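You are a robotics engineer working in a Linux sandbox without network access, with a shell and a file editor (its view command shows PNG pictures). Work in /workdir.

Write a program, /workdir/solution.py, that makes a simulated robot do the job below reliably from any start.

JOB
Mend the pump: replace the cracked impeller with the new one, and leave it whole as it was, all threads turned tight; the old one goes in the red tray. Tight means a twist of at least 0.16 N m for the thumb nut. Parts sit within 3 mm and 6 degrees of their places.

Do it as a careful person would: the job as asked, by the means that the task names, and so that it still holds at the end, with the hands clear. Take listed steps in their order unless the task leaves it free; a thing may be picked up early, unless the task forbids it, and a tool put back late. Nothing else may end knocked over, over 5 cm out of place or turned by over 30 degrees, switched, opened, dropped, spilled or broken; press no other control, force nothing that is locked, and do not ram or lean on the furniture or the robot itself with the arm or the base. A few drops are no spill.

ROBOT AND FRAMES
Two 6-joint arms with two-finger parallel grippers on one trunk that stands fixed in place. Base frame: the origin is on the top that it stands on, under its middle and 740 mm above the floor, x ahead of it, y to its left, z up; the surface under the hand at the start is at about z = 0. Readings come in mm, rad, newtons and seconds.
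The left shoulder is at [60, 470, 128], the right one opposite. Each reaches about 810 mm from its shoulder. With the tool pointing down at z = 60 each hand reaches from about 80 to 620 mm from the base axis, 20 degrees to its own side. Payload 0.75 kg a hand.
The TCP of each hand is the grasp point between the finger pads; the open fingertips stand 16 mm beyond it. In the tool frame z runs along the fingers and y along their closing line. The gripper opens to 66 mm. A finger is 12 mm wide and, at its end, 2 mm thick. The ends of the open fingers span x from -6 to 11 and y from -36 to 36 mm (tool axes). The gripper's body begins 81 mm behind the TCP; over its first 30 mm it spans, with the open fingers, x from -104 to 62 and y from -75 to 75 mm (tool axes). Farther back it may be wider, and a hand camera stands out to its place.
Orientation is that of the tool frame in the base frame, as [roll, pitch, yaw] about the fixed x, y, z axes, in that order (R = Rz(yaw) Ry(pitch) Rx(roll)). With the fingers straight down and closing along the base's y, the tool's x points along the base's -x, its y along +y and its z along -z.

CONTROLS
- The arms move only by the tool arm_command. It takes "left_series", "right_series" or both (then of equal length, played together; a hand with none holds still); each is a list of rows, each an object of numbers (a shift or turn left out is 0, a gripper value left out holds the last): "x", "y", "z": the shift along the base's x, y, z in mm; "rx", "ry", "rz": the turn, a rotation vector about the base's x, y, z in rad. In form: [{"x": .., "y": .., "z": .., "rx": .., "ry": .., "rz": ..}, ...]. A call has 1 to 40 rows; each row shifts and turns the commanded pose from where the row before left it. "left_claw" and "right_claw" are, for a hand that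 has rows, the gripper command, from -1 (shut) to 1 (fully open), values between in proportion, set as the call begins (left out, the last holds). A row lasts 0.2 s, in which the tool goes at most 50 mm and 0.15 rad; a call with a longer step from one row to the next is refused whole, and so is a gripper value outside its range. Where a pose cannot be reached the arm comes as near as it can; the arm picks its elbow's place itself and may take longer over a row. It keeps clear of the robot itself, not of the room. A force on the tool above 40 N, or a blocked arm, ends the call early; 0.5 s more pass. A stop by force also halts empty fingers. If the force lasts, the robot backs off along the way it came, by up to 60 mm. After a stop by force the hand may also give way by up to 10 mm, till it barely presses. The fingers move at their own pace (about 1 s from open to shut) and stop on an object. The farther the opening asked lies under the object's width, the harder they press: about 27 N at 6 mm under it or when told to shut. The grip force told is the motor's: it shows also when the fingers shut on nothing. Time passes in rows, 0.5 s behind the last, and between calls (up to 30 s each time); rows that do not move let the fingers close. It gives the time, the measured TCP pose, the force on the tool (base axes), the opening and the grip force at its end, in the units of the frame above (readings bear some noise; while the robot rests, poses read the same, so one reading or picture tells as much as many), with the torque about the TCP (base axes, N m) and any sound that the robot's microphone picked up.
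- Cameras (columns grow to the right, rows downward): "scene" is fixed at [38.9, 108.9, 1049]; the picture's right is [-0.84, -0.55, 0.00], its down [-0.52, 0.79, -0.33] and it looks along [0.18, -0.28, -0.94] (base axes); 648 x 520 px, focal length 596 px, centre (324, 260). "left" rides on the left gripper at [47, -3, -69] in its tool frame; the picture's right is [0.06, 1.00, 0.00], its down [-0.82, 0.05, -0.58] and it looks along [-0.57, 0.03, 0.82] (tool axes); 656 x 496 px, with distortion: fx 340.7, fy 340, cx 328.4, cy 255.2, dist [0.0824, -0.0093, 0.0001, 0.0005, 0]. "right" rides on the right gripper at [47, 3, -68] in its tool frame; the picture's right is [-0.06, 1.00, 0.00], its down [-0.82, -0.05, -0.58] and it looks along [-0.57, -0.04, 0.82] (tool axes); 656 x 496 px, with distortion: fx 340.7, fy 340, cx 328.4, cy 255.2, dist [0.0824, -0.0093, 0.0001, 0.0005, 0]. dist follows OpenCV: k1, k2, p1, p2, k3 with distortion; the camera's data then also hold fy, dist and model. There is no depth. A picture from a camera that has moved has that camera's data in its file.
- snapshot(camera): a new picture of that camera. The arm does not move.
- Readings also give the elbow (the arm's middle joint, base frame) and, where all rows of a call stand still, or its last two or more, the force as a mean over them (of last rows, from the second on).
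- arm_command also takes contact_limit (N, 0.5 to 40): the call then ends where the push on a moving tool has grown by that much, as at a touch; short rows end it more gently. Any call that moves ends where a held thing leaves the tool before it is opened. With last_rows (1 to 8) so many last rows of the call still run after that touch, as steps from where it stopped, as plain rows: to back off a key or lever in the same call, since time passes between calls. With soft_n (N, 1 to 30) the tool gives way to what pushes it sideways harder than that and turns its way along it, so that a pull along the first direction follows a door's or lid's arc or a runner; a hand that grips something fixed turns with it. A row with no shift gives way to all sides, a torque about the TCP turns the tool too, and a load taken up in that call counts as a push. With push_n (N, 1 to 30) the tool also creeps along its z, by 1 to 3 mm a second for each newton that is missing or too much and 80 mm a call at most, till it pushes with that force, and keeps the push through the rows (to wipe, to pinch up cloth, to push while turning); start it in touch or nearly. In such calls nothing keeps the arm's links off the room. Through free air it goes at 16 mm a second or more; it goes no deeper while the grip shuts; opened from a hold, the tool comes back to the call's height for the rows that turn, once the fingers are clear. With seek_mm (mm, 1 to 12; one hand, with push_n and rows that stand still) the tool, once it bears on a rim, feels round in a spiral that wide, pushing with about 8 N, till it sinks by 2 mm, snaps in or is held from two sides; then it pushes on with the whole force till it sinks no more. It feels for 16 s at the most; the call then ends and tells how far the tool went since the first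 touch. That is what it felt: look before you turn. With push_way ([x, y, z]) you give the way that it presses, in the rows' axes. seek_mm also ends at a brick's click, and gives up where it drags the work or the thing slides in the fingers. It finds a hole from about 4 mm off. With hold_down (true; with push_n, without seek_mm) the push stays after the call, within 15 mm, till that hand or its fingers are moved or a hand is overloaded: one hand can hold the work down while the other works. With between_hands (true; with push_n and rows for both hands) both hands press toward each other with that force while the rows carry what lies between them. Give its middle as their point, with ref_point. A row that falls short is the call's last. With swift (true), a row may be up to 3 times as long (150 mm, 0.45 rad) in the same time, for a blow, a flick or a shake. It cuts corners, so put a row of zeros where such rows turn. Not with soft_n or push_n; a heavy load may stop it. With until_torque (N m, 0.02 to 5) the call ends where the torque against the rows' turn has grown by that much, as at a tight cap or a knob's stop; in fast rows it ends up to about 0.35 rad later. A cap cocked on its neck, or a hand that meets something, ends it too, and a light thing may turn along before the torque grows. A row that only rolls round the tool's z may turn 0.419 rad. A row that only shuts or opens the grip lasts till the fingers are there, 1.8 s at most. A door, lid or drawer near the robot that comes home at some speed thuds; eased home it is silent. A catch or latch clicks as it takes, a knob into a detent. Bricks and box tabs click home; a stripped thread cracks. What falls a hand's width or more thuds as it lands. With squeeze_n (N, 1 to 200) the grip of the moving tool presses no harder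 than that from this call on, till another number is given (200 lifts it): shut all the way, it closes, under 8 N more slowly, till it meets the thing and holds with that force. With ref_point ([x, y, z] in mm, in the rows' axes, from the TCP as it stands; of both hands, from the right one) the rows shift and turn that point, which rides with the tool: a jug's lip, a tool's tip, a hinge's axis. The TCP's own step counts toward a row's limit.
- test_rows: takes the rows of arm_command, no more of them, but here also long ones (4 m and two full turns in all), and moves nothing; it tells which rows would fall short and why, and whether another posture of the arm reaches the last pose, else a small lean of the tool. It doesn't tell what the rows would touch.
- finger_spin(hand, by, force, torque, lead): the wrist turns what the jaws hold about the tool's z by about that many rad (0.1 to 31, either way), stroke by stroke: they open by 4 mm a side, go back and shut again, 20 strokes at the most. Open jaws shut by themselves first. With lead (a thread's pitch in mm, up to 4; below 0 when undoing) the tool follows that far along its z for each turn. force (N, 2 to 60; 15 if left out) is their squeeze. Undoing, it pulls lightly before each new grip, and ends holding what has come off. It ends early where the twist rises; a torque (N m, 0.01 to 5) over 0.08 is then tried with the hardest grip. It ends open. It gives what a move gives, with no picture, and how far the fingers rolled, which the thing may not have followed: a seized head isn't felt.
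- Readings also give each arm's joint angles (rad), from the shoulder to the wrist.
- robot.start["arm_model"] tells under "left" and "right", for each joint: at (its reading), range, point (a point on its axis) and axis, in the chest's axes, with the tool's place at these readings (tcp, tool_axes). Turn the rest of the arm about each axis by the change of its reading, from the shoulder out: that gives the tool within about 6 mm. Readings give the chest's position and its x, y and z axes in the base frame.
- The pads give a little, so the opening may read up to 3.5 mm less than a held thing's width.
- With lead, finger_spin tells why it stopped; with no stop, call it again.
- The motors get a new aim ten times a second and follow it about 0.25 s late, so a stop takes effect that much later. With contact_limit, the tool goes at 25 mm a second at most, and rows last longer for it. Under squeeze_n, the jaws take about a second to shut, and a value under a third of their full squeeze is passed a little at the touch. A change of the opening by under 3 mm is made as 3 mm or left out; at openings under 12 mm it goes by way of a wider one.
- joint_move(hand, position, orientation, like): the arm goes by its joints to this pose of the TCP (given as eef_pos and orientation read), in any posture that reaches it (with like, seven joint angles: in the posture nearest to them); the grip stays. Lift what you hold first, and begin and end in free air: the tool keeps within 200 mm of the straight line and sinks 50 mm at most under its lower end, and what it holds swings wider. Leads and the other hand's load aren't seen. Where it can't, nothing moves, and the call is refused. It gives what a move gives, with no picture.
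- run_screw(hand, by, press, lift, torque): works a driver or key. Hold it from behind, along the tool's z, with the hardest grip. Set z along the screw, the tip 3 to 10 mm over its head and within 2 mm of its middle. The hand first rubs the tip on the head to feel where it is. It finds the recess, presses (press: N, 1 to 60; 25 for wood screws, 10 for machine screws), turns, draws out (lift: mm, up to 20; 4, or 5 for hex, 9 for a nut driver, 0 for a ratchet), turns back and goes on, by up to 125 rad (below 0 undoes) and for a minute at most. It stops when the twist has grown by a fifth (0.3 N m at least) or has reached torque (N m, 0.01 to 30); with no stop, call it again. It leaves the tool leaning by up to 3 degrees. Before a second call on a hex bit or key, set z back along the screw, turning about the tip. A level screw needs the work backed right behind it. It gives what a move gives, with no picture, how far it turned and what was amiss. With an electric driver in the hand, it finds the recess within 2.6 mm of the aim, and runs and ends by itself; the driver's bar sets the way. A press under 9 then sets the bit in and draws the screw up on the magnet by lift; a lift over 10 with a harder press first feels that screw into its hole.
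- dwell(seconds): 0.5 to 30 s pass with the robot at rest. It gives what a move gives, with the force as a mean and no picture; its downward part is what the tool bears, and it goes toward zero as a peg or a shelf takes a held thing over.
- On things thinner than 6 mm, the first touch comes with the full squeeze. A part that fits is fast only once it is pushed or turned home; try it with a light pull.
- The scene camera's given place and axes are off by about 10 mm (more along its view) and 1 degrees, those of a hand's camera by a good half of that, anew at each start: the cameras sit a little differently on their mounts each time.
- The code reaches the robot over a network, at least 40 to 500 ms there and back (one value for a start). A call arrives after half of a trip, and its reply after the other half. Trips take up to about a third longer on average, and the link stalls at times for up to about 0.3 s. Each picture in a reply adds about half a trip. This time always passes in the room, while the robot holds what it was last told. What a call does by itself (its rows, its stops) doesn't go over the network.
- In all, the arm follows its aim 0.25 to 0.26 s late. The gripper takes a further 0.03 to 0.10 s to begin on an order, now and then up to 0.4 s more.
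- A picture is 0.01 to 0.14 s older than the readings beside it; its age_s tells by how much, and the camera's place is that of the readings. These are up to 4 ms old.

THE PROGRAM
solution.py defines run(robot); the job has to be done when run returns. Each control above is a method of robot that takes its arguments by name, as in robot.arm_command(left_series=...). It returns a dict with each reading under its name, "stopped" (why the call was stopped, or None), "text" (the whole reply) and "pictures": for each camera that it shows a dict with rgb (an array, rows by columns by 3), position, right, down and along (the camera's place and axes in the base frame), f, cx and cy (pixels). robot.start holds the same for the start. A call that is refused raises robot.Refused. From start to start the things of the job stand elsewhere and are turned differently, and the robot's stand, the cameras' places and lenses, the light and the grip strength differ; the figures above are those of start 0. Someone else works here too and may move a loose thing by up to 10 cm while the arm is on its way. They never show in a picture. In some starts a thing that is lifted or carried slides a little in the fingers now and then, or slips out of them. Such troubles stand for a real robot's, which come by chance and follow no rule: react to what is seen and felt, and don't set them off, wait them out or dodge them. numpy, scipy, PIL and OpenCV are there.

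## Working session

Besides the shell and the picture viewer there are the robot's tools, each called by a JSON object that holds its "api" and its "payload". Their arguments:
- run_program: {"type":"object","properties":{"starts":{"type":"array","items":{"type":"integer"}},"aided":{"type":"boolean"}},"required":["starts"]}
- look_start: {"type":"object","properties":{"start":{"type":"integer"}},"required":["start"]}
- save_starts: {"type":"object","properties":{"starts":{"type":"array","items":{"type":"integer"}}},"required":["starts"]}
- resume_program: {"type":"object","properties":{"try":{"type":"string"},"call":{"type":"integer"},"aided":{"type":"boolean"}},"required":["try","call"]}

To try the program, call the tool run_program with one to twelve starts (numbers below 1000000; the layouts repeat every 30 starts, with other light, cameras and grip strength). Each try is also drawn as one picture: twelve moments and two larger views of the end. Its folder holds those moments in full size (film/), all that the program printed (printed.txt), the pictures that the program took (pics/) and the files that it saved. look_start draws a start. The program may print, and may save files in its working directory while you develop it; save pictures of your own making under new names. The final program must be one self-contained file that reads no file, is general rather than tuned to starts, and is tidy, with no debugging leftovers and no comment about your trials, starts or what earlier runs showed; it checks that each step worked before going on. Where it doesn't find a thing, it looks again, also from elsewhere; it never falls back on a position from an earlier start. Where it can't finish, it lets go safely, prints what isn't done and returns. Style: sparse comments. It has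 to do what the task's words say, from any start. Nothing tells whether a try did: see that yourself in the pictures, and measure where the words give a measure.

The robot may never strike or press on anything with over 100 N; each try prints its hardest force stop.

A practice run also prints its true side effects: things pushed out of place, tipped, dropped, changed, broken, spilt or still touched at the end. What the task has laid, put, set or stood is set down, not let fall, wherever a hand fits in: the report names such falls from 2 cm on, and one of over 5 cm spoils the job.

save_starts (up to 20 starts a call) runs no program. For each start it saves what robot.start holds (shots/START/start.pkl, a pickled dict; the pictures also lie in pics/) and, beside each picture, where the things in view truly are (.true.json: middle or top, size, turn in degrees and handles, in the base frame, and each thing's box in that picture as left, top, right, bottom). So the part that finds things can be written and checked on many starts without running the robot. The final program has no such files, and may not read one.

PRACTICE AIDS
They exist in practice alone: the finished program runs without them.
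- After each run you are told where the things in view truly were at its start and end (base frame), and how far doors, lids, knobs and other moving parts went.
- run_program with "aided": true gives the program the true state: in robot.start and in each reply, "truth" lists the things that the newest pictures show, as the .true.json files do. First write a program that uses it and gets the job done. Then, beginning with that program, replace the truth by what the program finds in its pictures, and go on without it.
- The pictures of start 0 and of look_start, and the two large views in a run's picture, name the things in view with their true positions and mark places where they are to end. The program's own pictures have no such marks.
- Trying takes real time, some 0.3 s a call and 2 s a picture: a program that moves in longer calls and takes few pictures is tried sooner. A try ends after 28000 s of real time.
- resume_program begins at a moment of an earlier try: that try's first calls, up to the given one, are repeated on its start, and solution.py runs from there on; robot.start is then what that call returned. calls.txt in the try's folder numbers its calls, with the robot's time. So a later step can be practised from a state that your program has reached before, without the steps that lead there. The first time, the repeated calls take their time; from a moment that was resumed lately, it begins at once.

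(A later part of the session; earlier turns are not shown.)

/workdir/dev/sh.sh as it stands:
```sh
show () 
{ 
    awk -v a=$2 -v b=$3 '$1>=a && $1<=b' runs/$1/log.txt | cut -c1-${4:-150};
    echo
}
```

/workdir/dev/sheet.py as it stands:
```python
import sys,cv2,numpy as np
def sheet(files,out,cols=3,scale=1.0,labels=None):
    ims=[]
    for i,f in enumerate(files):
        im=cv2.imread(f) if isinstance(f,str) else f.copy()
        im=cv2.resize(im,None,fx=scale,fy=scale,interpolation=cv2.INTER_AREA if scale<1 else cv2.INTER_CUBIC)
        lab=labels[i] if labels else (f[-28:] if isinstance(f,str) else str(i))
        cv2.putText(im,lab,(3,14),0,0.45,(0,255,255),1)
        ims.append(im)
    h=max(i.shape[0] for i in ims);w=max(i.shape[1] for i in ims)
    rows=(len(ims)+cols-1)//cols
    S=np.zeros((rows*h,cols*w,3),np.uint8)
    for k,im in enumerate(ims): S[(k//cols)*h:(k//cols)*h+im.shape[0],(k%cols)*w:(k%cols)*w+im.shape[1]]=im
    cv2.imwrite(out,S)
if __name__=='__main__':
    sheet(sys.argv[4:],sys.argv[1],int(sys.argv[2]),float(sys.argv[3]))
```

{"api": "run_program", "payload": {"starts": [94,95,98,105,106,107,109,110,112,113,114,115], "aided": true}}

```text
start 94: the program ran to its end; ended at 710 s after 458 calls; force stops 0; side effects: none; picture: runs/031_start94/film.png
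truly, at the start (base frame, mm): drain pump middle [152.0, 55.0, 49.0], turned -96.0 degrees; new impeller middle [209.0, 290.0, 20.0], turned -167.0 degrees; pump cover middle [147.0, 55.0, 100.0], turned -96.0 degrees; thumb nut middle [153.0, 107.0, 93.0], turned -96.0 degrees; thumb nut middle [141.0, 4.0, 93.0], turned -96.0 degrees; red tray top [234.0, -198.0, 4.0], turned -84.0 degrees; small red t-shirt middle [396.0, 254.0, 11.0], its own corners (two of the hem, then the upper outer ends) [[505.0, 281.0, 12.0], [505.0, 207.0, 8.0], [426.0, 188.0, 9.0], [424.0, 319.0, 11.0]], the middle of its top edge [508.0, 259.0, 8.0], 27% lying open; pump leaflet middle [550.0, -120.0, 133.0], turned -90.0 degrees; red tray middle [234.0, -198.0, 7.0], turned -84.0 degrees; spares tray middle [209.0, 290.0, 7.0], turned -77.0 degrees
truly, at the end (base frame, mm): drain pump middle [145.0, 57.0, 49.0], turned -95.0 degrees; pump cover middle [140.0, 59.0, 100.0], turned -95.0 degrees; shaft cap middle [140.0, 58.0, 96.0], turned -105.0 degrees; thumb nut middle [145.0, 110.0, 93.0], turned 156.0 degrees; thumb nut middle [135.0, 6.0, 93.0], turned 72.0 degrees; cracked impeller middle [230.0, -201.0, 20.0], turned -115.0 degrees; red tray top [234.0, -198.0, 4.0], turned -84.0 degrees; spares tray middle [209.0, 290.0, 7.0], turned -77.0 degrees; small red t-shirt middle [396.0, 254.0, 11.0], its own corners (two of the hem, then the upper outer ends) [[505.0, 281.0, 12.0], [505.0, 207.0, 8.0], [426.0, 188.0, 9.0], [424.0, 319.0, 11.0]], the middle of its top edge [508.0, 259.0, 8.0], 27% lying open; red tray middle [234.0, -198.0, 7.0], turned -84.0 degrees
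103 Trouble: the pump is not where it was.
270 Trouble: the pump is not where it was.
458 end; real 1540 s, pictures 114 todo 0

start 95: the program ran to its end; ended at 709 s after 444 calls; force stops 0; side effects: none; picture: runs/031_start95/film.png
truly, at the start (base frame, mm): drain pump middle [254.0, 71.0, 49.0], turned -87.0 degrees; new impeller middle [239.0, 336.0, 20.0], turned 180.0 degrees; pump cover middle [249.0, 71.0, 100.0], turned -87.0 degrees; shaft cap middle [249.0, 71.0, 96.0], turned -87.0 degrees; thumb nut middle [246.0, 123.0, 93.0], turned -87.0 degrees; thumb nut middle [251.0, 19.0, 93.0], turned -87.0 degrees; red tray top [271.0, -223.0, 4.0], turned -102.0 degrees; small red t-shirt middle [446.0, 254.0, 11.0], its own corners (two of the hem, then the upper outer ends) [[555.0, 281.0, 12.0], [555.0, 207.0, 8.0], [476.0, 188.0, 9.0], [474.0, 319.0, 11.0]], the middle of its top edge [558.0, 259.0, 8.0], 27% lying open; red tray middle [271.0, -223.0, 7.0], turned -102.0 degrees; spares tray middle [239.0, 336.0, 7.0], turned -90.0 degrees; pump leaflet middle [604.0, -101.0, 133.0], turned -89.0 degrees
truly, at the end (base frame, mm): drain pump middle [252.0, 71.0, 49.0], turned -87.0 degrees; pump cover middle [247.0, 72.0, 100.0], turned -87.0 degrees; shaft cap middle [246.0, 71.0, 96.0], turned -110.0 degrees; thumb nut middle [244.0, 123.0, 93.0], turned 167.0 degrees; thumb nut middle [249.0, 19.0, 93.0], turned 162.0 degrees; cracked impeller middle [272.0, -221.0, 20.0], turned -107.0 degrees; red tray top [271.0, -222.0, 4.0], turned -102.0 degrees; spares tray middle [239.0, 336.0, 7.0], turned -90.0 degrees; red tray middle [271.0, -222.0, 7.0], turned -102.0 degrees; small red t-shirt middle [446.0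, 254.0, 11.0], its own corners (two of the hem, then the upper outer ends) [[555.0, 281.0, 12.0], [555.0, 207.0, 8.0], [476.0, 188.0, 9.0], [474.0, 319.0, 11.0]], the middle of its top edge [558.0, 259.0, 8.0], 27% lying open
257 Trouble: the pump is not where it was.
444 end; real 1443 s, pictures 108 todo 0

start 98: the program ran to its end; ended at 447 s after 261 calls; force stops 0; side effects: none; picture: runs/031_start98/film.png
truly, at the start (base frame, mm): drain pump middle [249.0, 13.0, 49.0], turned -89.0 degrees; new impeller middle [188.0, 334.0, 20.0], turned 160.0 degrees; pump cover middle [243.0, 12.0, 100.0], turned -89.0 degrees; shaft cap middle [243.0, 12.0, 96.0], turned -89.0 degrees; thumb nut middle [242.0, 64.0, 93.0], turned -89.0 degrees; thumb nut middle [245.0, -40.0, 93.0], turned -89.0 degrees; red tray top [213.0, -183.0, 4.0], turned -88.0 degrees; red tray middle [213.0, -183.0, 7.0], turned -88.0 degrees; small red t-shirt middle [396.0, 254.0, 11.0], its own corners (two of the hem, then the upper outer ends) [[505.0, 281.0, 12.0], [505.0, 207.0, 8.0], [426.0, 188.0, 9.0], [424.0, 319.0, 11.0]], the middle of its top edge [508.0, 259.0, 8.0], 27% lying open; pump leaflet middle [551.0, -129.0, 133.0], turned -90.0 degrees; spares tray middle [188.0, 334.0, 7.0], turned -110.0 degrees
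truly, at the end (base frame, mm): drain pump middle [130.0, -74.0, 49.0], turned -78.0 degrees; new impeller middle [188.0, 334.0, 20.0], turned 160.0 degrees; pump cover middle [265.0, -428.0, 28.0], turned -145.0 degrees; shaft cap middle [355.0, -246.0, 7.0], turned -117.0 degrees; thumb nut middle [190.0, 157.0, 16.0], turned -167.0 degrees; thumb nut middle [303.0, -307.0, 16.0], turned 161.0 degrees; cracked impeller middle [125.0, -75.0, 73.0], turned -75.0 degrees; red tray top [209.0, -195.0, 4.0], turned -78.0 degrees; spares tray middle [188.0, 334.0, 7.0], turned -110.0 degrees; red tray middle [209.0, -195.0, 7.0], turned -78.0 degrees; small red t-shirt middle [396.0, 254.0, 11.0], its own corners (two of the hem, then the upper outer ends) [[505.0, 281.0, 12.0], [505.0, 207.0, 8.0], [426.0, 188.0, 9.0], [424.0, 319.0, 11.0]], the middle of its top edge [508.0, 259.0, 8.0], 27% lying open
153 Trouble: the pump comes up with the shaft cap.
175 Trouble: the pump comes up with the shaft cap.
193 Trouble: the pump comes up with the shaft cap.
211 Trouble: the pump comes up with the shaft cap.
231 Trouble: the pump comes up with the shaft cap.
247 Trouble: the right arm was stopped.
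247 Stopped: could not take off the shaft cap. Not done: take off the shaft cap, discard the cracked impeller, fit the new impeller, fit the shaft cap, fit the cover, fit the thumb nut, fit the thumb nut
261 end; real 827 s, pictures 64 todo 7

start 105: the program ran to its end; ended at 822 s after 492 calls; force stops 0; side effects: none; picture: runs/031_start105/film.png
truly, at the start (base frame, mm): drain pump middle [126.0, 86.0, 49.0], turned -109.0 degrees; new impeller middle [203.0, 316.0, 20.0], turned -152.0 degrees; pump cover middle [121.0, 88.0, 100.0], turned -109.0 degrees; shaft cap middle [121.0, 88.0, 96.0], turned -109.0 degrees; thumb nut middle [138.0, 137.0, 93.0], turned -109.0 degrees; thumb nut middle [104.0, 39.0, 93.0], turned -109.0 degrees; red tray top [195.0, -150.0, 4.0], turned -65.0 degrees; small red t-shirt middle [396.0, 254.0, 11.0], its own corners (two of the hem, then the upper outer ends) [[505.0, 281.0, 12.0], [505.0, 207.0, 8.0], [426.0, 188.0, 9.0], [424.0, 319.0, 11.0]], the middle of its top edge [508.0, 259.0, 8.0], 27% lying open; spares tray middle [203.0, 316.0, 7.0], turned -62.0 degrees; pump leaflet middle [552.0, -111.0, 133.0], turned -89.0 degrees; red tray middle [195.0, -150.0, 7.0], turned -65.0 degrees
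truly, at the end (base frame, mm): drain pump middle [127.0, 84.0, 49.0], turned -107.0 degrees; new impeller middle [122.0, 86.0, 73.0], turned 174.0 degrees; pump cover middle [123.0, 85.0, 100.0], turned -107.0 degrees; shaft cap middle [122.0, 86.0, 96.0], turned -104.0 degrees; thumb nut middle [137.0, 135.0, 93.0], turned 119.0 degrees; thumb nut middle [106.0, 36.0, 93.0], turned -33.0 degrees; cracked impeller middle [195.0, -150.0, 20.0], turned -123.0 degrees; red tray top [195.0, -150.0, 4.0], turned -65.0 degrees; spares tray middle [203.0, 316.0, 7.0], turned -62.0 degrees; small red t-shirt middle [396.0, 254.0, 11.0], its own corners (two of the hem, then the upper outer ends) [[505.0, 281.0, 12.0], [505.0, 207.0, 8.0], [426.0, 188.0, 9.0], [424.0, 319.0, 11.0]], the middle of its top edge [508.0, 259.0, 8.0], 27% lying open; red tray middle [195.0, -150.0, 7.0], turned -65.0 degrees
266 Trouble: the cover sticks.
281 Trouble: the pump is not where it was.
492 end; real 1613 s, pictures 123 todo 0

start 106: the program ran to its end; ended at 897 s after 541 calls; force stops 0; side effects: none; picture: runs/031_start106/film.png
truly, at the start (base frame, mm): drain pump middle [215.0, 19.0, 49.0], turned -27.0 degrees; new impeller middle [182.0, 269.0, 20.0], turned 151.0 degrees; pump cover middle [213.0, 14.0, 100.0], turned -27.0 degrees; thumb nut middle [167.0, 38.0, 93.0], turned -27.0 degrees; thumb nut middle [259.0, -9.0, 93.0], turned -27.0 degrees; red tray top [202.0, -241.0, 4.0], turned -124.0 degrees; pump leaflet middle [550.0, -170.0, 133.0], turned -90.0 degrees; small red t-shirt middle [396.0, 204.0, 11.0], its own corners (two of the hem, then the upper outer ends) [[505.0, 231.0, 12.0], [505.0, 157.0, 8.0], [426.0, 138.0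, 9.0], [424.0, 269.0, 11.0]], the middle of its top edge [508.0, 209.0, 8.0], 27% lying open; red tray middle [202.0, -241.0, 7.0], turned -124.0 degrees; spares tray middle [182.0, 269.0, 7.0], turned -119.0 degrees
truly, at the end (base frame, mm): drain pump middle [216.0, 20.0, 49.0], turned -26.0 degrees; pump cover middle [215.0, 16.0, 100.0], turned -26.0 degrees; thumb nut middle [167.0, 38.0, 93.0], turned -135.0 degrees; thumb nut middle [261.0, -7.0, 93.0], turned -133.0 degrees; cracked impeller middle [201.0, -241.0, 20.0], turned -43.0 degrees; red tray top [202.0, -241.0, 4.0], turned -124.0 degrees; spares tray middle [182.0, 269.0, 7.0], turned -119.0 degrees; red tray middle [202.0, -241.0, 7.0], turned -124.0 degrees; small red t-shirt middle [396.0, 204.0, 11.0], its own corners (two of the hem, then the upper outer ends) [[505.0, 231.0, 12.0], [505.0, 157.0, 8.0], [426.0, 138.0, 9.0], [424.0, 269.0, 11.0]], the middle of its top edge [508.0, 209.0, 8.0], 27% lying open; pump leaflet middle [550.0, -170.0, 133.0], turned -90.0 degrees
267 Trouble: the pump is not where it was.
318 Trouble: the pump is not where it was.
333 Trouble: the pump is not where it was.
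344 Trouble: the pump is not where it was.
541 end; real 1778 s, pictures 127 todo 0

start 107: the program ran to its end; ended at 764 s after 517 calls; force stops 0; side effects: none; picture: runs/031_start107/film.png
truly, at the start (base frame, mm): drain pump middle [265.0, 58.0, 49.0], turned -60.0 degrees; new impeller middle [215.0, 257.0, 20.0], turned 177.0 degrees; pump cover middle [260.0, 55.0, 100.0], turned -60.0 degrees; shaft cap middle [260.0, 55.0, 96.0], turned -60.0 degrees; thumb nut middle [234.0, 100.0, 93.0], turned -60.0 degrees; thumb nut middle [286.0, 10.0, 93.0], turned -60.0 degrees; red tray top [211.0, -211.0, 4.0], turned -129.0 degrees; small red t-shirt middle [396.0, 254.0, 11.0], its own corners (two of the hem, then the upper outer ends) [[505.0, 281.0, 12.0], [505.0, 207.0, 8.0], [426.0, 188.0, 9.0], [424.0, 319.0, 11.0]], the middle of its top edge [508.0, 259.0, 8.0], 27% lying open; spares tray middle [215.0, 257.0, 7.0], turned -93.0 degrees; red tray middle [211.0, -211.0, 7.0], turned -129.0 degrees; pump leaflet middle [550.0, -120.0, 133.0], turned -90.0 degrees
truly, at the end (base frame, mm): drain pump middle [269.0, 55.0, 49.0], turned -60.0 degrees; new impeller middle [264.0, 53.0, 73.0], turned 141.0 degrees; pump cover middle [264.0, 53.0, 100.0], turned 120.0 degrees; shaft cap middle [265.0, 52.0, 96.0], turned -58.0 degrees; thumb nut middle [239.0, 98.0, 93.0], turned -163.0 degrees; thumb nut middle [290.0, 7.0, 93.0], turned 131.0 degrees; cracked impeller middle [208.0, -211.0, 20.0], turned -70.0 degrees; red tray top [211.0, -211.0, 4.0], turned -128.0 degrees; spares tray middle [216.0, 257.0, 7.0], turned -93.0 degrees; red tray middle [211.0, -211.0, 7.0], turned -128.0 degrees; small red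 t-shirt middle [396.0, 254.0, 11.0], its own corners (two of the hem, then the upper outer ends) [[505.0, 281.0, 12.0], [505.0, 207.0, 8.0], [426.0, 188.0, 9.0], [424.0, 319.0, 11.0]], the middle of its top edge [508.0, 259.0, 8.0], 27% lying open
279 Trouble: the cover sticks.
313 Trouble: the pump is not where it was.
517 end; real 1556 s, pictures 123 todo 0

start 109: the program ran to its end; ended at 407 s after 248 calls; force stops 0; side effects: none; picture: runs/031_start109/film.png
truly, at the start (base frame, mm): drain pump middle [178.0, 49.0, 49.0], turned -118.0 degrees; new impeller middle [260.0, 273.0, 20.0], turned -180.0 degrees; pump cover middle [174.0, 51.0, 100.0], turned -118.0 degrees; thumb nut middle [199.0, 97.0, 93.0], turned -118.0 degrees; thumb nut middle [149.0, 5.0, 93.0], turned -118.0 degrees; red tray top [252.0, -230.0, 4.0], turned -67.0 degrees; small red t-shirt middle [446.0, 204.0, 11.0], its own corners (two of the hem, then the upper outer ends) [[555.0, 231.0, 12.0], [555.0, 157.0, 8.0], [476.0, 138.0, 9.0], [474.0, 269.0, 11.0]], the middle of its top edge [558.0, 209.0, 8.0], 27% lying open; red tray middle [252.0, -230.0, 7.0], turned -67.0 degrees; spares tray middle [260.0, 273.0, 7.0], turned -90.0 degrees; pump leaflet middle [599.0, -164.0, 133.0], turned -90.0 degrees
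truly, at the end (base frame, mm): drain pump middle [171.0, 53.0, 49.0], turned -121.0 degrees; new impeller middle [260.0, 273.0, 20.0], turned -180.0 degrees; pump cover middle [253.0, 442.0, 28.0], turned -52.0 degrees; shaft cap middle [166.0, 56.0, 96.0], turned -120.0 degrees; thumb nut middle [108.0, 192.0, 16.0], turned 148.0 degrees; thumb nut middle [101.0, 271.0, 16.0], turned 162.0 degrees; cracked impeller middle [166.0, 56.0, 73.0], turned -121.0 degrees; red tray top [252.0, -230.0, 4.0], turned -67.0 degrees; spares tray middle [260.0, 273.0, 7.0], turned -90.0 degrees; red tray middle [252.0, -230.0, 7.0], turned -67.0 degrees; small red t-shirt middle [446.0, 204.0, 11.0], its own corners (two of the hem, then the upper outer ends) [[555.0, 231.0, 12.0], [555.0, 157.0, 8.0], [476.0, 138.0, 9.0], [474.0, 269.0, 11.0]], the middle of its top edge [558.0, 209.0, 8.0], 27% lying open
147 Trouble: the pump comes up with the shaft cap.
166 Trouble: the pump comes up with the shaft cap.
184 Trouble: the pump comes up with the shaft cap.
207 Trouble: the pump comes up with the shaft cap.
225 Trouble: the pump comes up with the shaft cap.
244 Trouble: the pump comes up with the shaft cap.
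244 Stopped: could not take off the shaft cap. Not done: take off the shaft cap, discard the cracked impeller, fit the new impeller, fit the shaft cap, fit the cover, fit the thumb nut, fit the thumb nut
248 end; real 770 s, pictures 60 todo 7

start 110: the program ran to its end; ended at 702 s after 471 calls; force stops 0; side effects: none; picture: runs/031_start110/film.png
truly, at the start (base frame, mm): drain pump middle [179.0, -48.0, 49.0], turned -54.0 degrees; new impeller middle [165.0, 200.0, 20.0], turned -178.0 degrees; pump cover middle [175.0, -51.0, 100.0], turned -54.0 degrees; thumb nut middle [144.0, -9.0, 93.0], turned -54.0 degrees; thumb nut middle [206.0, -93.0, 93.0], turned -54.0 degrees; red tray top [118.0, -222.0, 4.0], turned -96.0 degrees; small red t-shirt middle [346.0, 204.0, 11.0], its own corners (two of the hem, then the upper outer ends) [[455.0, 231.0, 12.0], [455.0, 157.0, 8.0], [376.0, 138.0, 9.0], [374.0, 269.0, 11.0]], the middle of its top edge [458.0, 209.0, 8.0], 27% lying open; pump leaflet middle [506.0, -182.0, 133.0], turned -90.0 degrees; red tray middle [118.0, -222.0, 7.0], turned -96.0 degrees; spares tray middle [165.0, 200.0, 7.0], turned -88.0 degrees
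truly, at the end (base frame, mm): drain pump middle [178.0, -45.0, 49.0], turned -54.0 degrees; pump cover middle [174.0, -48.0, 100.0], turned 126.0 degrees; thumb nut middle [143.0, -6.0, 93.0], turned -159.0 degrees; thumb nut middle [205.0, -90.0, 93.0], turned -164.0 degrees; cracked impeller middle [116.0, -223.0, 20.0], turned -53.0 degrees; red tray top [118.0, -222.0, 4.0], turned -96.0 degrees; spares tray middle [165.0, 200.0, 7.0], turned -88.0 degrees; small red t-shirt middle [346.0, 204.0, 11.0], its own corners (two of the hem, then the upper outer ends) [[455.0, 231.0, 12.0], [455.0, 157.0, 8.0], [376.0, 138.0, 9.0], [374.0, 269.0, 11.0]], the middle of its top edge [458.0, 209.0, 8.0], 27% lying open; red tray middle [118.0, -222.0, 7.0], turned -96.0 degrees; pump leaflet middle [506.0, -182.0, 133.0], turned -90.0 degrees
254 Trouble: the cover sticks.
269 Trouble: the pump is not where it was.
471 end; real 1455 s, pictures 116 todo 0

start 112: the program ran to its end; ended at 726 s after 426 calls; force stops 0; side effects: none; picture: runs/031_start112/film.png
truly, at the start (base frame, mm): drain pump middle [164.0, 93.0, 49.0], turned -93.0 degrees; new impeller middle [240.0, 336.0, 20.0], turned 165.0 degrees; pump cover middle [159.0, 94.0, 100.0], turned -93.0 degrees; thumb nut middle [162.0, 146.0, 93.0], turned -93.0 degrees; thumb nut middle [155.0, 42.0, 93.0], turned -93.0 degrees; red tray top [262.0, -207.0, 4.0], turned -79.0 degrees; small red t-shirt middle [446.0, 254.0, 11.0], its own corners (two of the hem, then the upper outer ends) [[555.0, 281.0, 12.0], [555.0, 207.0, 8.0], [476.0, 188.0, 9.0], [474.0, 319.0, 11.0]], the middle of its top edge [558.0, 259.0, 8.0], 27% lying open; spares tray middle [240.0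, 336.0, 7.0], turned -105.0 degrees; red tray middle [262.0, -207.0, 7.0], turned -79.0 degrees; pump leaflet middle [601.0, -122.0, 133.0], turned -89.0 degrees
truly, at the end (base frame, mm): drain pump middle [158.0, 91.0, 49.0], turned -92.0 degrees; pump cover middle [153.0, 92.0, 100.0], turned -92.0 degrees; thumb nut middle [154.0, 143.0, 93.0], turned 168.0 degrees; thumb nut middle [151.0, 40.0, 93.0], turned 162.0 degrees; cracked impeller middle [261.0, -208.0, 20.0], turned -118.0 degrees; red tray top [262.0, -207.0, 4.0], turned -79.0 degrees; red tray middle [262.0, -207.0, 7.0], turned -79.0 degrees; small red t-shirt middle [446.0, 254.0, 11.0], its own corners (two of the hem, then the upper outer ends) [[555.0, 281.0, 12.0], [555.0, 207.0, 8.0], [476.0, 188.0, 9.0], [474.0, 319.0, 11.0]], the middle of its top edge [558.0, 259.0, 8.0], 27% lying open
253 Trouble: the pump is not where it was.
426 end; real 1563 s, pictures 112 todo 0

start 113: the program ran to its end; ended at 787 s after 514 calls; force stops 0; side effects: none; picture: runs/031_start113/film.png
truly, at the start (base frame, mm): drain pump middle [197.0, -71.0, 49.0], turned 69.0 degrees; new impeller middle [95.0, -285.0, 20.0], turned -11.0 degrees; pump cover middle [202.0, -73.0, 100.0], turned 69.0 degrees; shaft cap middle [202.0, -73.0, 96.0], turned 69.0 degrees; thumb nut middle [183.0, -122.0, 93.0], turned 69.0 degrees; thumb nut middle [220.0, -25.0, 93.0], turned 69.0 degrees; red tray top [68.0, 156.0, 4.0], turned 82.0 degrees; spares tray middle [95.0, -285.0, 7.0], turned 79.0 degrees; red tray middle [68.0, 156.0, 7.0], turned 82.0 degrees
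truly, at the end (base frame, mm): drain pump middle [197.0, -71.0, 49.0], turned 73.0 degrees; new impeller middle [202.0, -73.0, 73.0], turned -12.0 degrees; pump cover middle [202.0, -73.0, 100.0], turned 73.0 degrees; shaft cap middle [202.0, -72.0, 96.0], turned 75.0 degrees; thumb nut middle [187.0, -122.0, 93.0], turned -33.0 degrees; thumb nut middle [217.0, -22.0, 93.0], turned -37.0 degrees; cracked impeller middle [65.0, 156.0, 20.0], turned 68.0 degrees; red tray top [68.0, 156.0, 4.0], turned 82.0 degrees; spares tray middle [95.0, -285.0, 7.0], turned 79.0 degrees; red tray middle [68.0, 156.0, 7.0], turned 82.0 degrees
258 Trouble: the cover sticks.
284 Trouble: the cover sticks.
303 Trouble: the pump is not where it was.
514 end; real 1593 s, pictures 121 todo 0

start 114: the program ran to its end; ended at 873 s after 442 calls; force stops 0; side effects: none; picture: runs/031_start114/film.png
truly, at the start (base frame, mm): drain pump middle [171.0, 94.0, 49.0], turned -54.0 degrees; new impeller middle [179.0, 280.0, 20.0], turned 161.0 degrees; pump cover middle [166.0, 91.0, 100.0], turned -54.0 degrees; shaft cap middle [166.0, 91.0, 96.0], turned -54.0 degrees; thumb nut middle [136.0, 133.0, 93.0], turned -54.0 degrees; thumb nut middle [197.0, 49.0, 93.0], turned -54.0 degrees; red tray top [225.0, -221.0, 4.0], turned -81.0 degrees; small red t-shirt middle [396.0, 254.0, 11.0], its own corners (two of the hem, then the upper outer ends) [[505.0, 281.0, 12.0], [505.0, 207.0, 8.0], [426.0, 188.0, 9.0], [424.0, 319.0, 11.0]], the middle of its top edge [508.0, 259.0, 8.0], 27% lying open; pump leaflet middle [550.0, -120.0, 133.0], turned -90.0 degrees; red tray middle [225.0, -221.0, 7.0], turned -81.0 degrees; spares tray middle [179.0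, 280.0, 7.0], turned -109.0 degrees
truly, at the end (base frame, mm): drain pump middle [174.0, 94.0, 49.0], turned -55.0 degrees; new impeller middle [170.0, 91.0, 73.0], turned 144.0 degrees; pump cover middle [169.0, 91.0, 100.0], turned -55.0 degrees; shaft cap middle [169.0, 91.0, 96.0], turned -52.0 degrees; thumb nut middle [139.0, 133.0, 93.0], turned -162.0 degrees; thumb nut middle [199.0, 49.0, 93.0], turned -158.0 degrees; cracked impeller middle [224.0, -221.0, 20.0], turned -78.0 degrees; red tray top [225.0, -221.0, 4.0], turned -81.0 degrees; spares tray middle [179.0, 280.0, 7.0], turned -109.0 degrees; red tray middle [225.0, -221.0, 7.0], turned -81.0 degrees; small red t-shirt middle [396.0, 254.0, 11.0], its own corners (two of the hem, then the upper outer ends) [[505.0, 281.0, 12.0], [505.0, 207.0, 8.0], [426.0, 188.0, 9.0], [424.0, 319.0, 11.0]], the middle of its top edge [508.0, 259.0, 8.0], 27% lying open
253 Trouble: the pump is not where it was.
442 end; real 1635 s, pictures 109 todo 0

start 115: the program ran to its end; ended at 796 s after 472 calls; force stops 0; side effects: none; picture: runs/031_start115/film.png
truly, at the start (base frame, mm): drain pump middle [309.0, 40.0, 49.0], turned -93.0 degrees; new impeller middle [272.0, 253.0, 20.0], turned -175.0 degrees; pump cover middle [304.0, 40.0, 100.0], turned -93.0 degrees; shaft cap middle [304.0, 40.0, 96.0], turned -93.0 degrees; thumb nut middle [307.0, 92.0, 93.0], turned -93.0 degrees; thumb nut middle [301.0, -12.0, 93.0], turned -93.0 degrees; red tray top [279.0, -134.0, 4.0], turned -67.0 degrees; red tray middle [279.0, -134.0, 7.0], turned -67.0 degrees; spares tray middle [272.0, 253.0, 7.0], turned -85.0 degrees; small red t-shirt middle [446.0, 254.0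, 11.0], its own corners (two of the hem, then the upper outer ends) [[555.0, 281.0, 12.0], [555.0, 207.0, 8.0], [476.0, 188.0, 9.0], [474.0, 319.0, 11.0]], the middle of its top edge [558.0, 259.0, 8.0], 27% lying open; pump leaflet middle [600.0, -120.0, 133.0], turned -90.0 degrees
truly, at the end (base frame, mm): drain pump middle [313.0, 37.0, 49.0], turned -93.0 degrees; pump cover middle [308.0, 38.0, 100.0], turned -94.0 degrees; shaft cap middle [308.0, 38.0, 96.0], turned -93.0 degrees; thumb nut middle [311.0, 90.0, 93.0], turned 122.0 degrees; thumb nut middle [305.0, -14.0, 93.0], turned 162.0 degrees; cracked impeller middle [276.0, -133.0, 20.0], turned -99.0 degrees; red tray top [279.0, -134.0, 4.0], turned -67.0 degrees; spares tray middle [272.0, 253.0, 7.0], turned -85.0 degrees; small red t-shirt middle [446.0, 254.0, 11.0], its own corners (two of the hem, then the upper outer ends) [[555.0, 281.0, 12.0], [555.0, 207.0, 8.0], [476.0, 188.0, 9.0], [474.0, 319.0, 11.0]], the middle of its top edge [558.0, 259.0, 8.0], 27% lying open; red tray middle [279.0, -134.0, 7.0], turned -67.0 degrees
271 Trouble: the pump is not where it was.
472 end; real 1652 s, pictures 115 todo 0
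```

```bash
cd /workdir && . dev/sh.sh; show 031_start107 272 300 160 | grep -v check_hold; show 031_start94 98 104 160; grep -h held_rise runs/031_*/log.txt | awk '{printf "%s ",$4}'
```

```text
272  433    dip 3.0 z 142.8 push 1.3 op 20.8
273  434    dip 3.0 z 140.7 push 0.9 op 20.8
274  434    look l sc 0.83 [270.3  61.   -0. ] yaw -58.6 tilt 0.1 tcp [270.5  61.8 140.7] drain_p[266,59,49]/-59/0
274  434   push_home
274  434    held_rise 11.2
274  434    held_rise 11.2
275  435    move [270.5  61.8 129.5] err [-0.1 -0.1 -1.  -0.1 -0.1  0. ] push 5.8
276  436    dip 2.0 z 129.7 push 7.2 op 20.8
277  436    look l sc 0.54 [271.2  58.2 -10.5] yaw -58.6 tilt 1.4 tcp [270.7  61.5 129.7] drain_p[266,59,49]/-59/0
277  436    held_rise 10.9
277  436   lift
278  438    move [270.7  61.5 155.9] err [ 0.8 -0.2  2.3 -0.2 -0.4 -0.1] push -2.6
279  438    look l sc 0.80 [270.   60.6  -2.1] yaw -58.7 tilt 0.0 tcp [270.   61.6 153.7] drain_p[266,59,49]/-59/0
279  438 ## Trouble: the cover sticks.
279  438   recover
279  438   back_off
281  441    move [270.2  61.7 173.2] err [ 1.1 -0.1  1.6 -0.1 -0.3 -0.1] push -3.3
281  441   find_pump
282  444    travel [248.5 105.8 250. ] err [ 2.3 -0.9 -1.2  0.  -0.   0.3] push -2.5
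283  444    calibrate left 0.92 [ 47.   -2.8 -67.4] [-35.2   0.4  85.7] offset [-0.   0.6 -1.2 -3.4  0.5 -1.7]
283  444    look l sc 0.98 [272.   59.5  -2.4] yaw 121.4 tilt 1.2 tcp [246.7 106.  251.5] drain_p[266,59,49]/-59/0
283  444   insert
284  448    travel [273.4  61.1 171.4] err [ 2.1 -0.7 -0.9  0.2 -0.3  0.3] push -2.8
285  448    look l sc 0.65 [271.5  61.9  -1.8] yaw 121.5 tilt 0.0 tcp [271.5  61.4 172.5] drain_p[266,59,49]/-59/0
286  450    move [271.   62.  154.1] err [-0.2  0.3  3.6 -0.3 -0.2  0.2] push 0.7
291  454    settle 5 [-0.1  0.1  3.6 -0.3 -0.2  0.2] -> [ 0.2 -0.5  2.9 -0.2 -0.2  0.2]
292  454    look l sc 0.56 [272.   61.4  -1.7] yaw 121.4 tilt 0.0 tcp [271.   62.3 151.2] drain_p[266,59,49]/-59/0
293  455    settle 1 [ 0.7 -0.9  3.  -0.1 -0.2  0.1] -> [-0.4  0.5  2.5  0.1  0.2  0.2]
294  455    look l sc 0.56 [271.8  61.8  -1.6] yaw 121.7 tilt 0.0 tcp [271.7  61.1 151.7] drain_p[266,59,49]/-59/0
298  459    settle 4 [-0.6  1.   2.5  0.1  0.2  0.4] -> [-0.2  0.4  1.2  0.1  0.2  0. ]
299  459    look l sc 0.55 [271.9  61.3  -1.5] yaw 121.8 tilt 0.0 tcp [271.2  61.7 153. ] drain_p[266,59,49]/-59/0
300  460    dip 7.7 z 149.8 push 9.1 op 21.0

 98  194    roll 2.80 at 2.78 twist -0.02 push 4.1 op 25.3
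 99  198    roll -2.80 at -2.80 twist 0.01 push -0.3 op 35.2
100  198    look l sc 0.68 [154.5  56.1  -0.4] yaw -92.1 tilt 0.0 tcp [153.1   4.4 115.3] drain_p[151,54,49]/-93/0
100  198    measure thumb nut sc 0.81 5.05 believed 5.32 thumb_n[85,198,16]/176/0 thumb_n[144,3,99]/24/0
101  202    roll 2.80 at 2.79 twist -0.02 push 0.1 op 25.3
102  203    move [152.8   4.1 120.5] err [ 0.1  0.6  0.2 -0.  -0.2 -0.4] push -2.5
103  203 ## Trouble: the pump is not where it was.
103  203   recover
103  203   back_off

30.6 30.6 -1.2 1.7 -1.0 13.2 13.2 14.4 13.1 13.1 1.3 0.9 32.4 32.4 -1.8 1.7 -1.2 10.4 10.4 2.2 2.1 34.2 34.2 -1.8 1.6 -0.9 11.2 11.2 10.9 13.4 13.4 2.1 2.3 31.6 31.6 -1.1 1.5 -1.1 12.2 12.2 13.2 10.8 10.8 1.6 1.9 30.4 30.4 -1.5 0.1 -1.1 13.2 13.2 0.2 -0.3 31.7 31.7 -1.2 1.8 -1.2 9.4 9.4 9.8 9.4 9.4 9.4 14.0 14.0 1.9 2.3 31.8 31.8 -1.8 1.6 -1.2 8.8 8.8 1.7 1.9 33.5 33.5 -1.8 2.3 -1.0 13.7 13.7 1.4 1.2 31.1 31.1 -1.6 0.4 -0.4 13.3 13.3 0.8 1.3 34.5 34.5 -1.9 -0.1 -1.5 13.2 13.2 0.6 0.7 
```

```bash
cd /workdir && . dev/sh.sh; for d in runs/031_*; do echo "== $d"; awk '/== take off shaft cap/{f=1} /== discard/{f=0} f' $d/log.txt | grep -E 'dip -|heard|##' | cut -c1-100 | head -4; done; show 031_start98 236 261 160 | grep -v check_hold;  show 031_start106 262 345 160 | grep -E '##|look|dip|insert|held' | head -40
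```

```text
== runs/031_start105
159  310 !! arm_command ['heard: pop']
159  310    dip -18.0 z 124.1 push -0.9 op 13.5
== runs/031_start106
142  297 !! arm_command ['heard: pop']
142  297    dip -18.0 z 124.4 push -2.4 op 14.0
== runs/031_start107
158  286 !! arm_command ['heard: pop']
158  286    dip -18.0 z 125.5 push -1.5 op 13.9
== runs/031_start109
144  272    dip -18.0 z 109.4 push -8.0 op 14.0
147  275 ## Trouble: the pump comes up with the shaft cap.
163  294    dip -25.0 z 119.0 push -8.3 op 14.0
166  298 ## Trouble: the pump comes up with the shaft cap.
== runs/031_start110
144  257 !! arm_command ['heard: pop']
144  257    dip -18.0 z 120.9 push -1.5 op 13.8
== runs/031_start112
134  272 !! arm_command ['heard: pop']
134  272    dip -18.0 z 125.7 push -2.0 op 13.7
== runs/031_start113
143  275 !! arm_command ['heard: pop']
143  275    dip -18.0 z 121.8 push -2.5 op 14.1
== runs/031_start114
134  319 !! arm_command ['heard: pop']
134  319    dip -18.0 z 125.6 push -0.1 op 13.4
== runs/031_start115
147  305 !! arm_command ['heard: pop']
148  306    dip -18.0 z 119.0 push -2.1 op 13.6
== runs/031_start94
159  296 !! arm_command ['heard: pop']
159  296    dip -18.0 z 124.1 push -1.0 op 13.2
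== runs/031_start95
139  268 !! arm_command ['heard: pop']
139  268    dip -18.0 z 125.7 push 0.1 op 13.5
== runs/031_start98
150  295    dip -18.0 z 106.6 push -9.6 op 12.9
153  299 ## Trouble: the pump comes up with the shaft cap.
172  322    dip -25.0 z 108.5 push -6.5 op 13.6
175  326 ## Trouble: the pump comes up with the shaft cap.
236  409    calibrate right 1.00 [ 52.9   4.3 -66.3] [-34.8  -0.8  94.1] offset [-0.   0.2 -0.7  0.3 -1.4  3.7]
236  409    look r sc 0.87 [233.   -7.7  -6.2] yaw -86.6 tilt 0.4 tcp [216.  -55.6 250.6] drain_p[247,5,49]/-87/0
236  409   check_seat
237  412    travel [232.4  -6.8 156.8] err [-0.1 -0.2 -0.2 -0.   0.   0.2] push -1.1
238  412    look r sc 0.82 [231.7  -9.5  -0.7] yaw -86.8 tilt 0.0 tcp [232.4  -6.7 157.1] drain_p[247,5,49]/-87/0
238  412    measure shaft cap sc 1.00 0.12 believed 0.00 shaft_c[242,5,96]/-85/0
238  412   approach
239  414    travel [231.7  -9.5 152.3] err [ 0.5 -0.5  1.4  0.1 -0.2  0.1] push 1.6
240  414    look r sc 0.83 [231.6  -9.6  -0.8] yaw -86.6 tilt 0.0 tcp [231.2  -9.  150.9] drain_p[247,5,49]/-87/0
240  414    measure shaft cap sc 0.95 -0.21 believed 0.00 shaft_c[242,5,96]/-85/0
241  416    move [231.6  -9.6 131.2] err [-0.8  0.7 -0.2  0.   0.1  0.2] push 0.7
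242  419    move [231.6  -9.6 107.2] err [-0.8  0.9 -0.8  0.1  0.1 -0.1] push 1.3
243  419    look r sc 0.74 [231.5  -9.6  -0. ] yaw -86.7 tilt 0.0 tcp [232.2 -10.9 108. ] drain_p[247,5,49]/-87/0
243  419    measure shaft cap sc 0.90 -0.82 believed 0.00 shaft_c[242,5,96]/-85/0
244  420    settle 1 [-0.8  1.3 -0.   0.2  0.1 -0.1] -> [-0.3  0.6  0.8 -0.   0.2 -0.1]
245  421   grip
246  423   lift
247  425 !! arm_command ['stopped in row 2 (right hand): the arm was blocked; the commanded pose is now the measured one']
247  425 ## Trouble: the right arm was stopped.
247  425 ## Stopped: could not take off the shaft cap. Not done: take off the shaft cap, discard the cracked impeller, fit the new impeller, fit the shaft cap, 
247  425   back_off
249  427    move [230.3 -11.1 128.8] err [-0.7 -0.8  2.8  0.3  0.   0. ] push -10.8
250  428   spot [116. -84.]
250  428   carry
251  431    travel [115.9 -85.1  87.7] err [  0.9   0.4 -17.4  -1.3   0.1   0. ] push 33.1
252  431   spot [ 348. -260.]
252  431   carry
253  436 !! arm_command ['heard: pop']
253  436    travel [ 346.9 -260.8   87.1] err [-1.6 -0.1 -2.5  0.3  0.3 -0.1] push 1.7
254  436   set_down
255  439    move [ 346.7 -260.9   25.2] err [-0.6 -0.6 -1.   0.1  0.1 -0. ] push 1.4
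256  440    move [ 346.7 -260.9   16.2] err [-0.4 -0.5 -1.5 -0.   0.1 -0. ] push 6.3
256  440   release
259  445    move [ 347.  -260.5   52.7] err [-0.1 -0.  -0.7 -0.3  0.3  0. ] push -1.4
260  445    match shaft cap [ 347.8 -259.7   -0.2] yaw -119 sc 0.95 share 0.75 shaft_c[355,-246,7]/-117/0
261  447 ## end; real 827 s, pictures 64 todo 7

262  467    dip 3.0 z 142.5 push 0.6 op 20.8
263  468    dip 3.0 z 138.6 push 0.0 op 20.8
264  468    look l sc 0.75 [213.8   7.7  -0.6] yaw -28.1 tilt 0.0 tcp [213.9   7.4 138.6] drain_p[215,20,49]/-27/0
264  468    held_rise 10.4
264  468    held_rise 10.4
266  471    dip 2.0 z 129.1 push 10.5 op 20.8
267  471 ## Trouble: the pump is not where it was.
272  480    look l sc 0.82 [213.5   6.9  -1.1] yaw -28.4 tilt 0.4 tcp [196.8  54.8 248.8] drain_p[215,20,49]/-27/0
274  483    look l sc 0.80 [214.7   9.   -2. ] yaw -27.8 tilt 0.0 tcp [216.    7.7 184.5] drain_p[215,20,49]/-27/0
276  486    look l sc 0.78 [213.8   8.4  -2.4] yaw -27.3 tilt 0.1 tcp [215.    9.1 173. ] drain_p[215,20,49]/-27/0
279  491    look l sc 0.65 [214.4   8.6  -0.8] yaw -26.9 tilt 0.1 tcp [212.7   8.2 128.9] drain_p[215,20,49]/-27/0
285  499    held_rise 2.2
286  500    dip 5.0 z 129.1 push 4.8 op 20.8
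287  501    dip 2.0 z 129.1 push 6.7 op 20.8
288  502    dip 2.0 z 129.1 push 10.0 op 20.8
289  502    look l sc 0.64 [214.1   9.   -1.7] yaw -27.5 tilt 0.1 tcp [214.5   8.9 129.1] drain_p[215,20,49]/-27/0
289  502    held_rise 2.1
293  508    look l sc 0.69 [214.    8.8  -0.8] yaw -27.2 tilt 0.1 tcp [214.5   9.7 153.2] drain_p[215,20,49]/-27/0
303  523   insert
305  528    look l sc 0.75 [214.6   8.8   0.4] yaw -27.3 tilt 0.0 tcp [166.7  33.8 149.8] drain_p[215,20,49]/-27/0
310  533    look l sc 0.69 [214.5   8.9   0.3] yaw -27.4 tilt 0.0 tcp [168.4  33.  132. ] drain_p[215,20,49]/-27/0
311  535    dip 8.0 z 123.9 push 0.5 op 25.2
312  536    dip 3.0 z 119.1 push -0.1 op 25.2
313  536    look l sc 0.75 [214.5   9.3   0.6] yaw -27.3 tilt 0.1 tcp [168.   33.3 119.1] drain_p[215,20,49]/-27/0
314  538    dip 4.4 z 118.1 push 9.1 op 25.2
318  545 ## Trouble: the pump is not where it was.
322  553    look l sc 0.80 [214.    9.5  -0.2] yaw -27.6 tilt 0.3 tcp [200.5  56.9 251.3] drain_p[215,20,49]/-26/0
324  556    look l sc 0.77 [214.7   9.5  -0.1] yaw -27.3 tilt 0.1 tcp [168.   34.1 165.2] drain_p[215,20,49]/-26/0
326  560    look l sc 0.65 [213.8  10.2   0.6] yaw -27.4 tilt 0.0 tcp [166.9  32.9 159.1] drain_p[215,20,49]/-26/0
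329  566    look l sc 0.53 [214.3   9.8   0.7] yaw -27.1 tilt 0.0 tcp [167.4  32.7 117.9] drain_p[215,20,49]/-26/0
333  570 ## Trouble: the pump is not where it was.
337  578    look l sc 0.78 [214.1   9.1  -0.7] yaw -27.5 tilt 0.3 tcp [199.2  56.5 253.5] drain_p[215,20,49]/-26/0
339  581    look l sc 0.75 [215.2   9.2   0. ] yaw -27.3 tilt 0.0 tcp [169.   34.  165.7] drain_p[215,20,49]/-26/0
341  585    look l sc 0.70 [214.1  10.3   0.5] yaw -27.1 tilt 0.1 tcp [167.7  30.8 160.6] drain_p[215,20,49]/-26/0
344  590 ## Trouble: the pump is not where it was.
```

```bash
cd /workdir && ls runs/031_start98/film && python - <<'E'
import cv2,numpy as np,glob
F=sorted(glob.glob('runs/031_start98/film/*.png'))
ims=[cv2.imread(f) for f in F]; print([i.shape for i in ims])
cv2.imwrite('dev/a.png',np.hstack([cv2.resize(ims[k],None,fx=1.25,fy=1.25,interpolation=cv2.INTER_CUBIC) for k in (0,8)]))
E
python dev/lv.py 31.106 3 0.75 318 329 333 344 267 264 && cp dev/a.png dev/b.png && python - <<'E'
import cv2,numpy as np,glob
F=sorted(glob.glob('/workdir/runs/031_start98/film/*.png'))
ims=[cv2.imread(f) for f in F]
cv2.imwrite('/workdir/dev/a.png',np.hstack([cv2.resize(ims[k],None,fx=1.25,fy=1.25,interpolation=cv2.INTER_CUBIC) for k in (0,8)]))
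E
```

```text
00_0s.png
01_18s.png
02_49s.png
03_74s.png
04_110s.png
05_131s.png
06_171s.png
07_210s.png
08_269s.png
09_315s.png
10_392s.png
11_447s.png
[(400, 640, 3), (400, 640, 3), (400, 640, 3), (400, 640, 3), (400, 640, 3), (400, 640, 3), (400, 640, 3), (400, 640, 3), (400, 640, 3), (400, 640, 3), (400, 640, 3), (400, 640, 3)]
```

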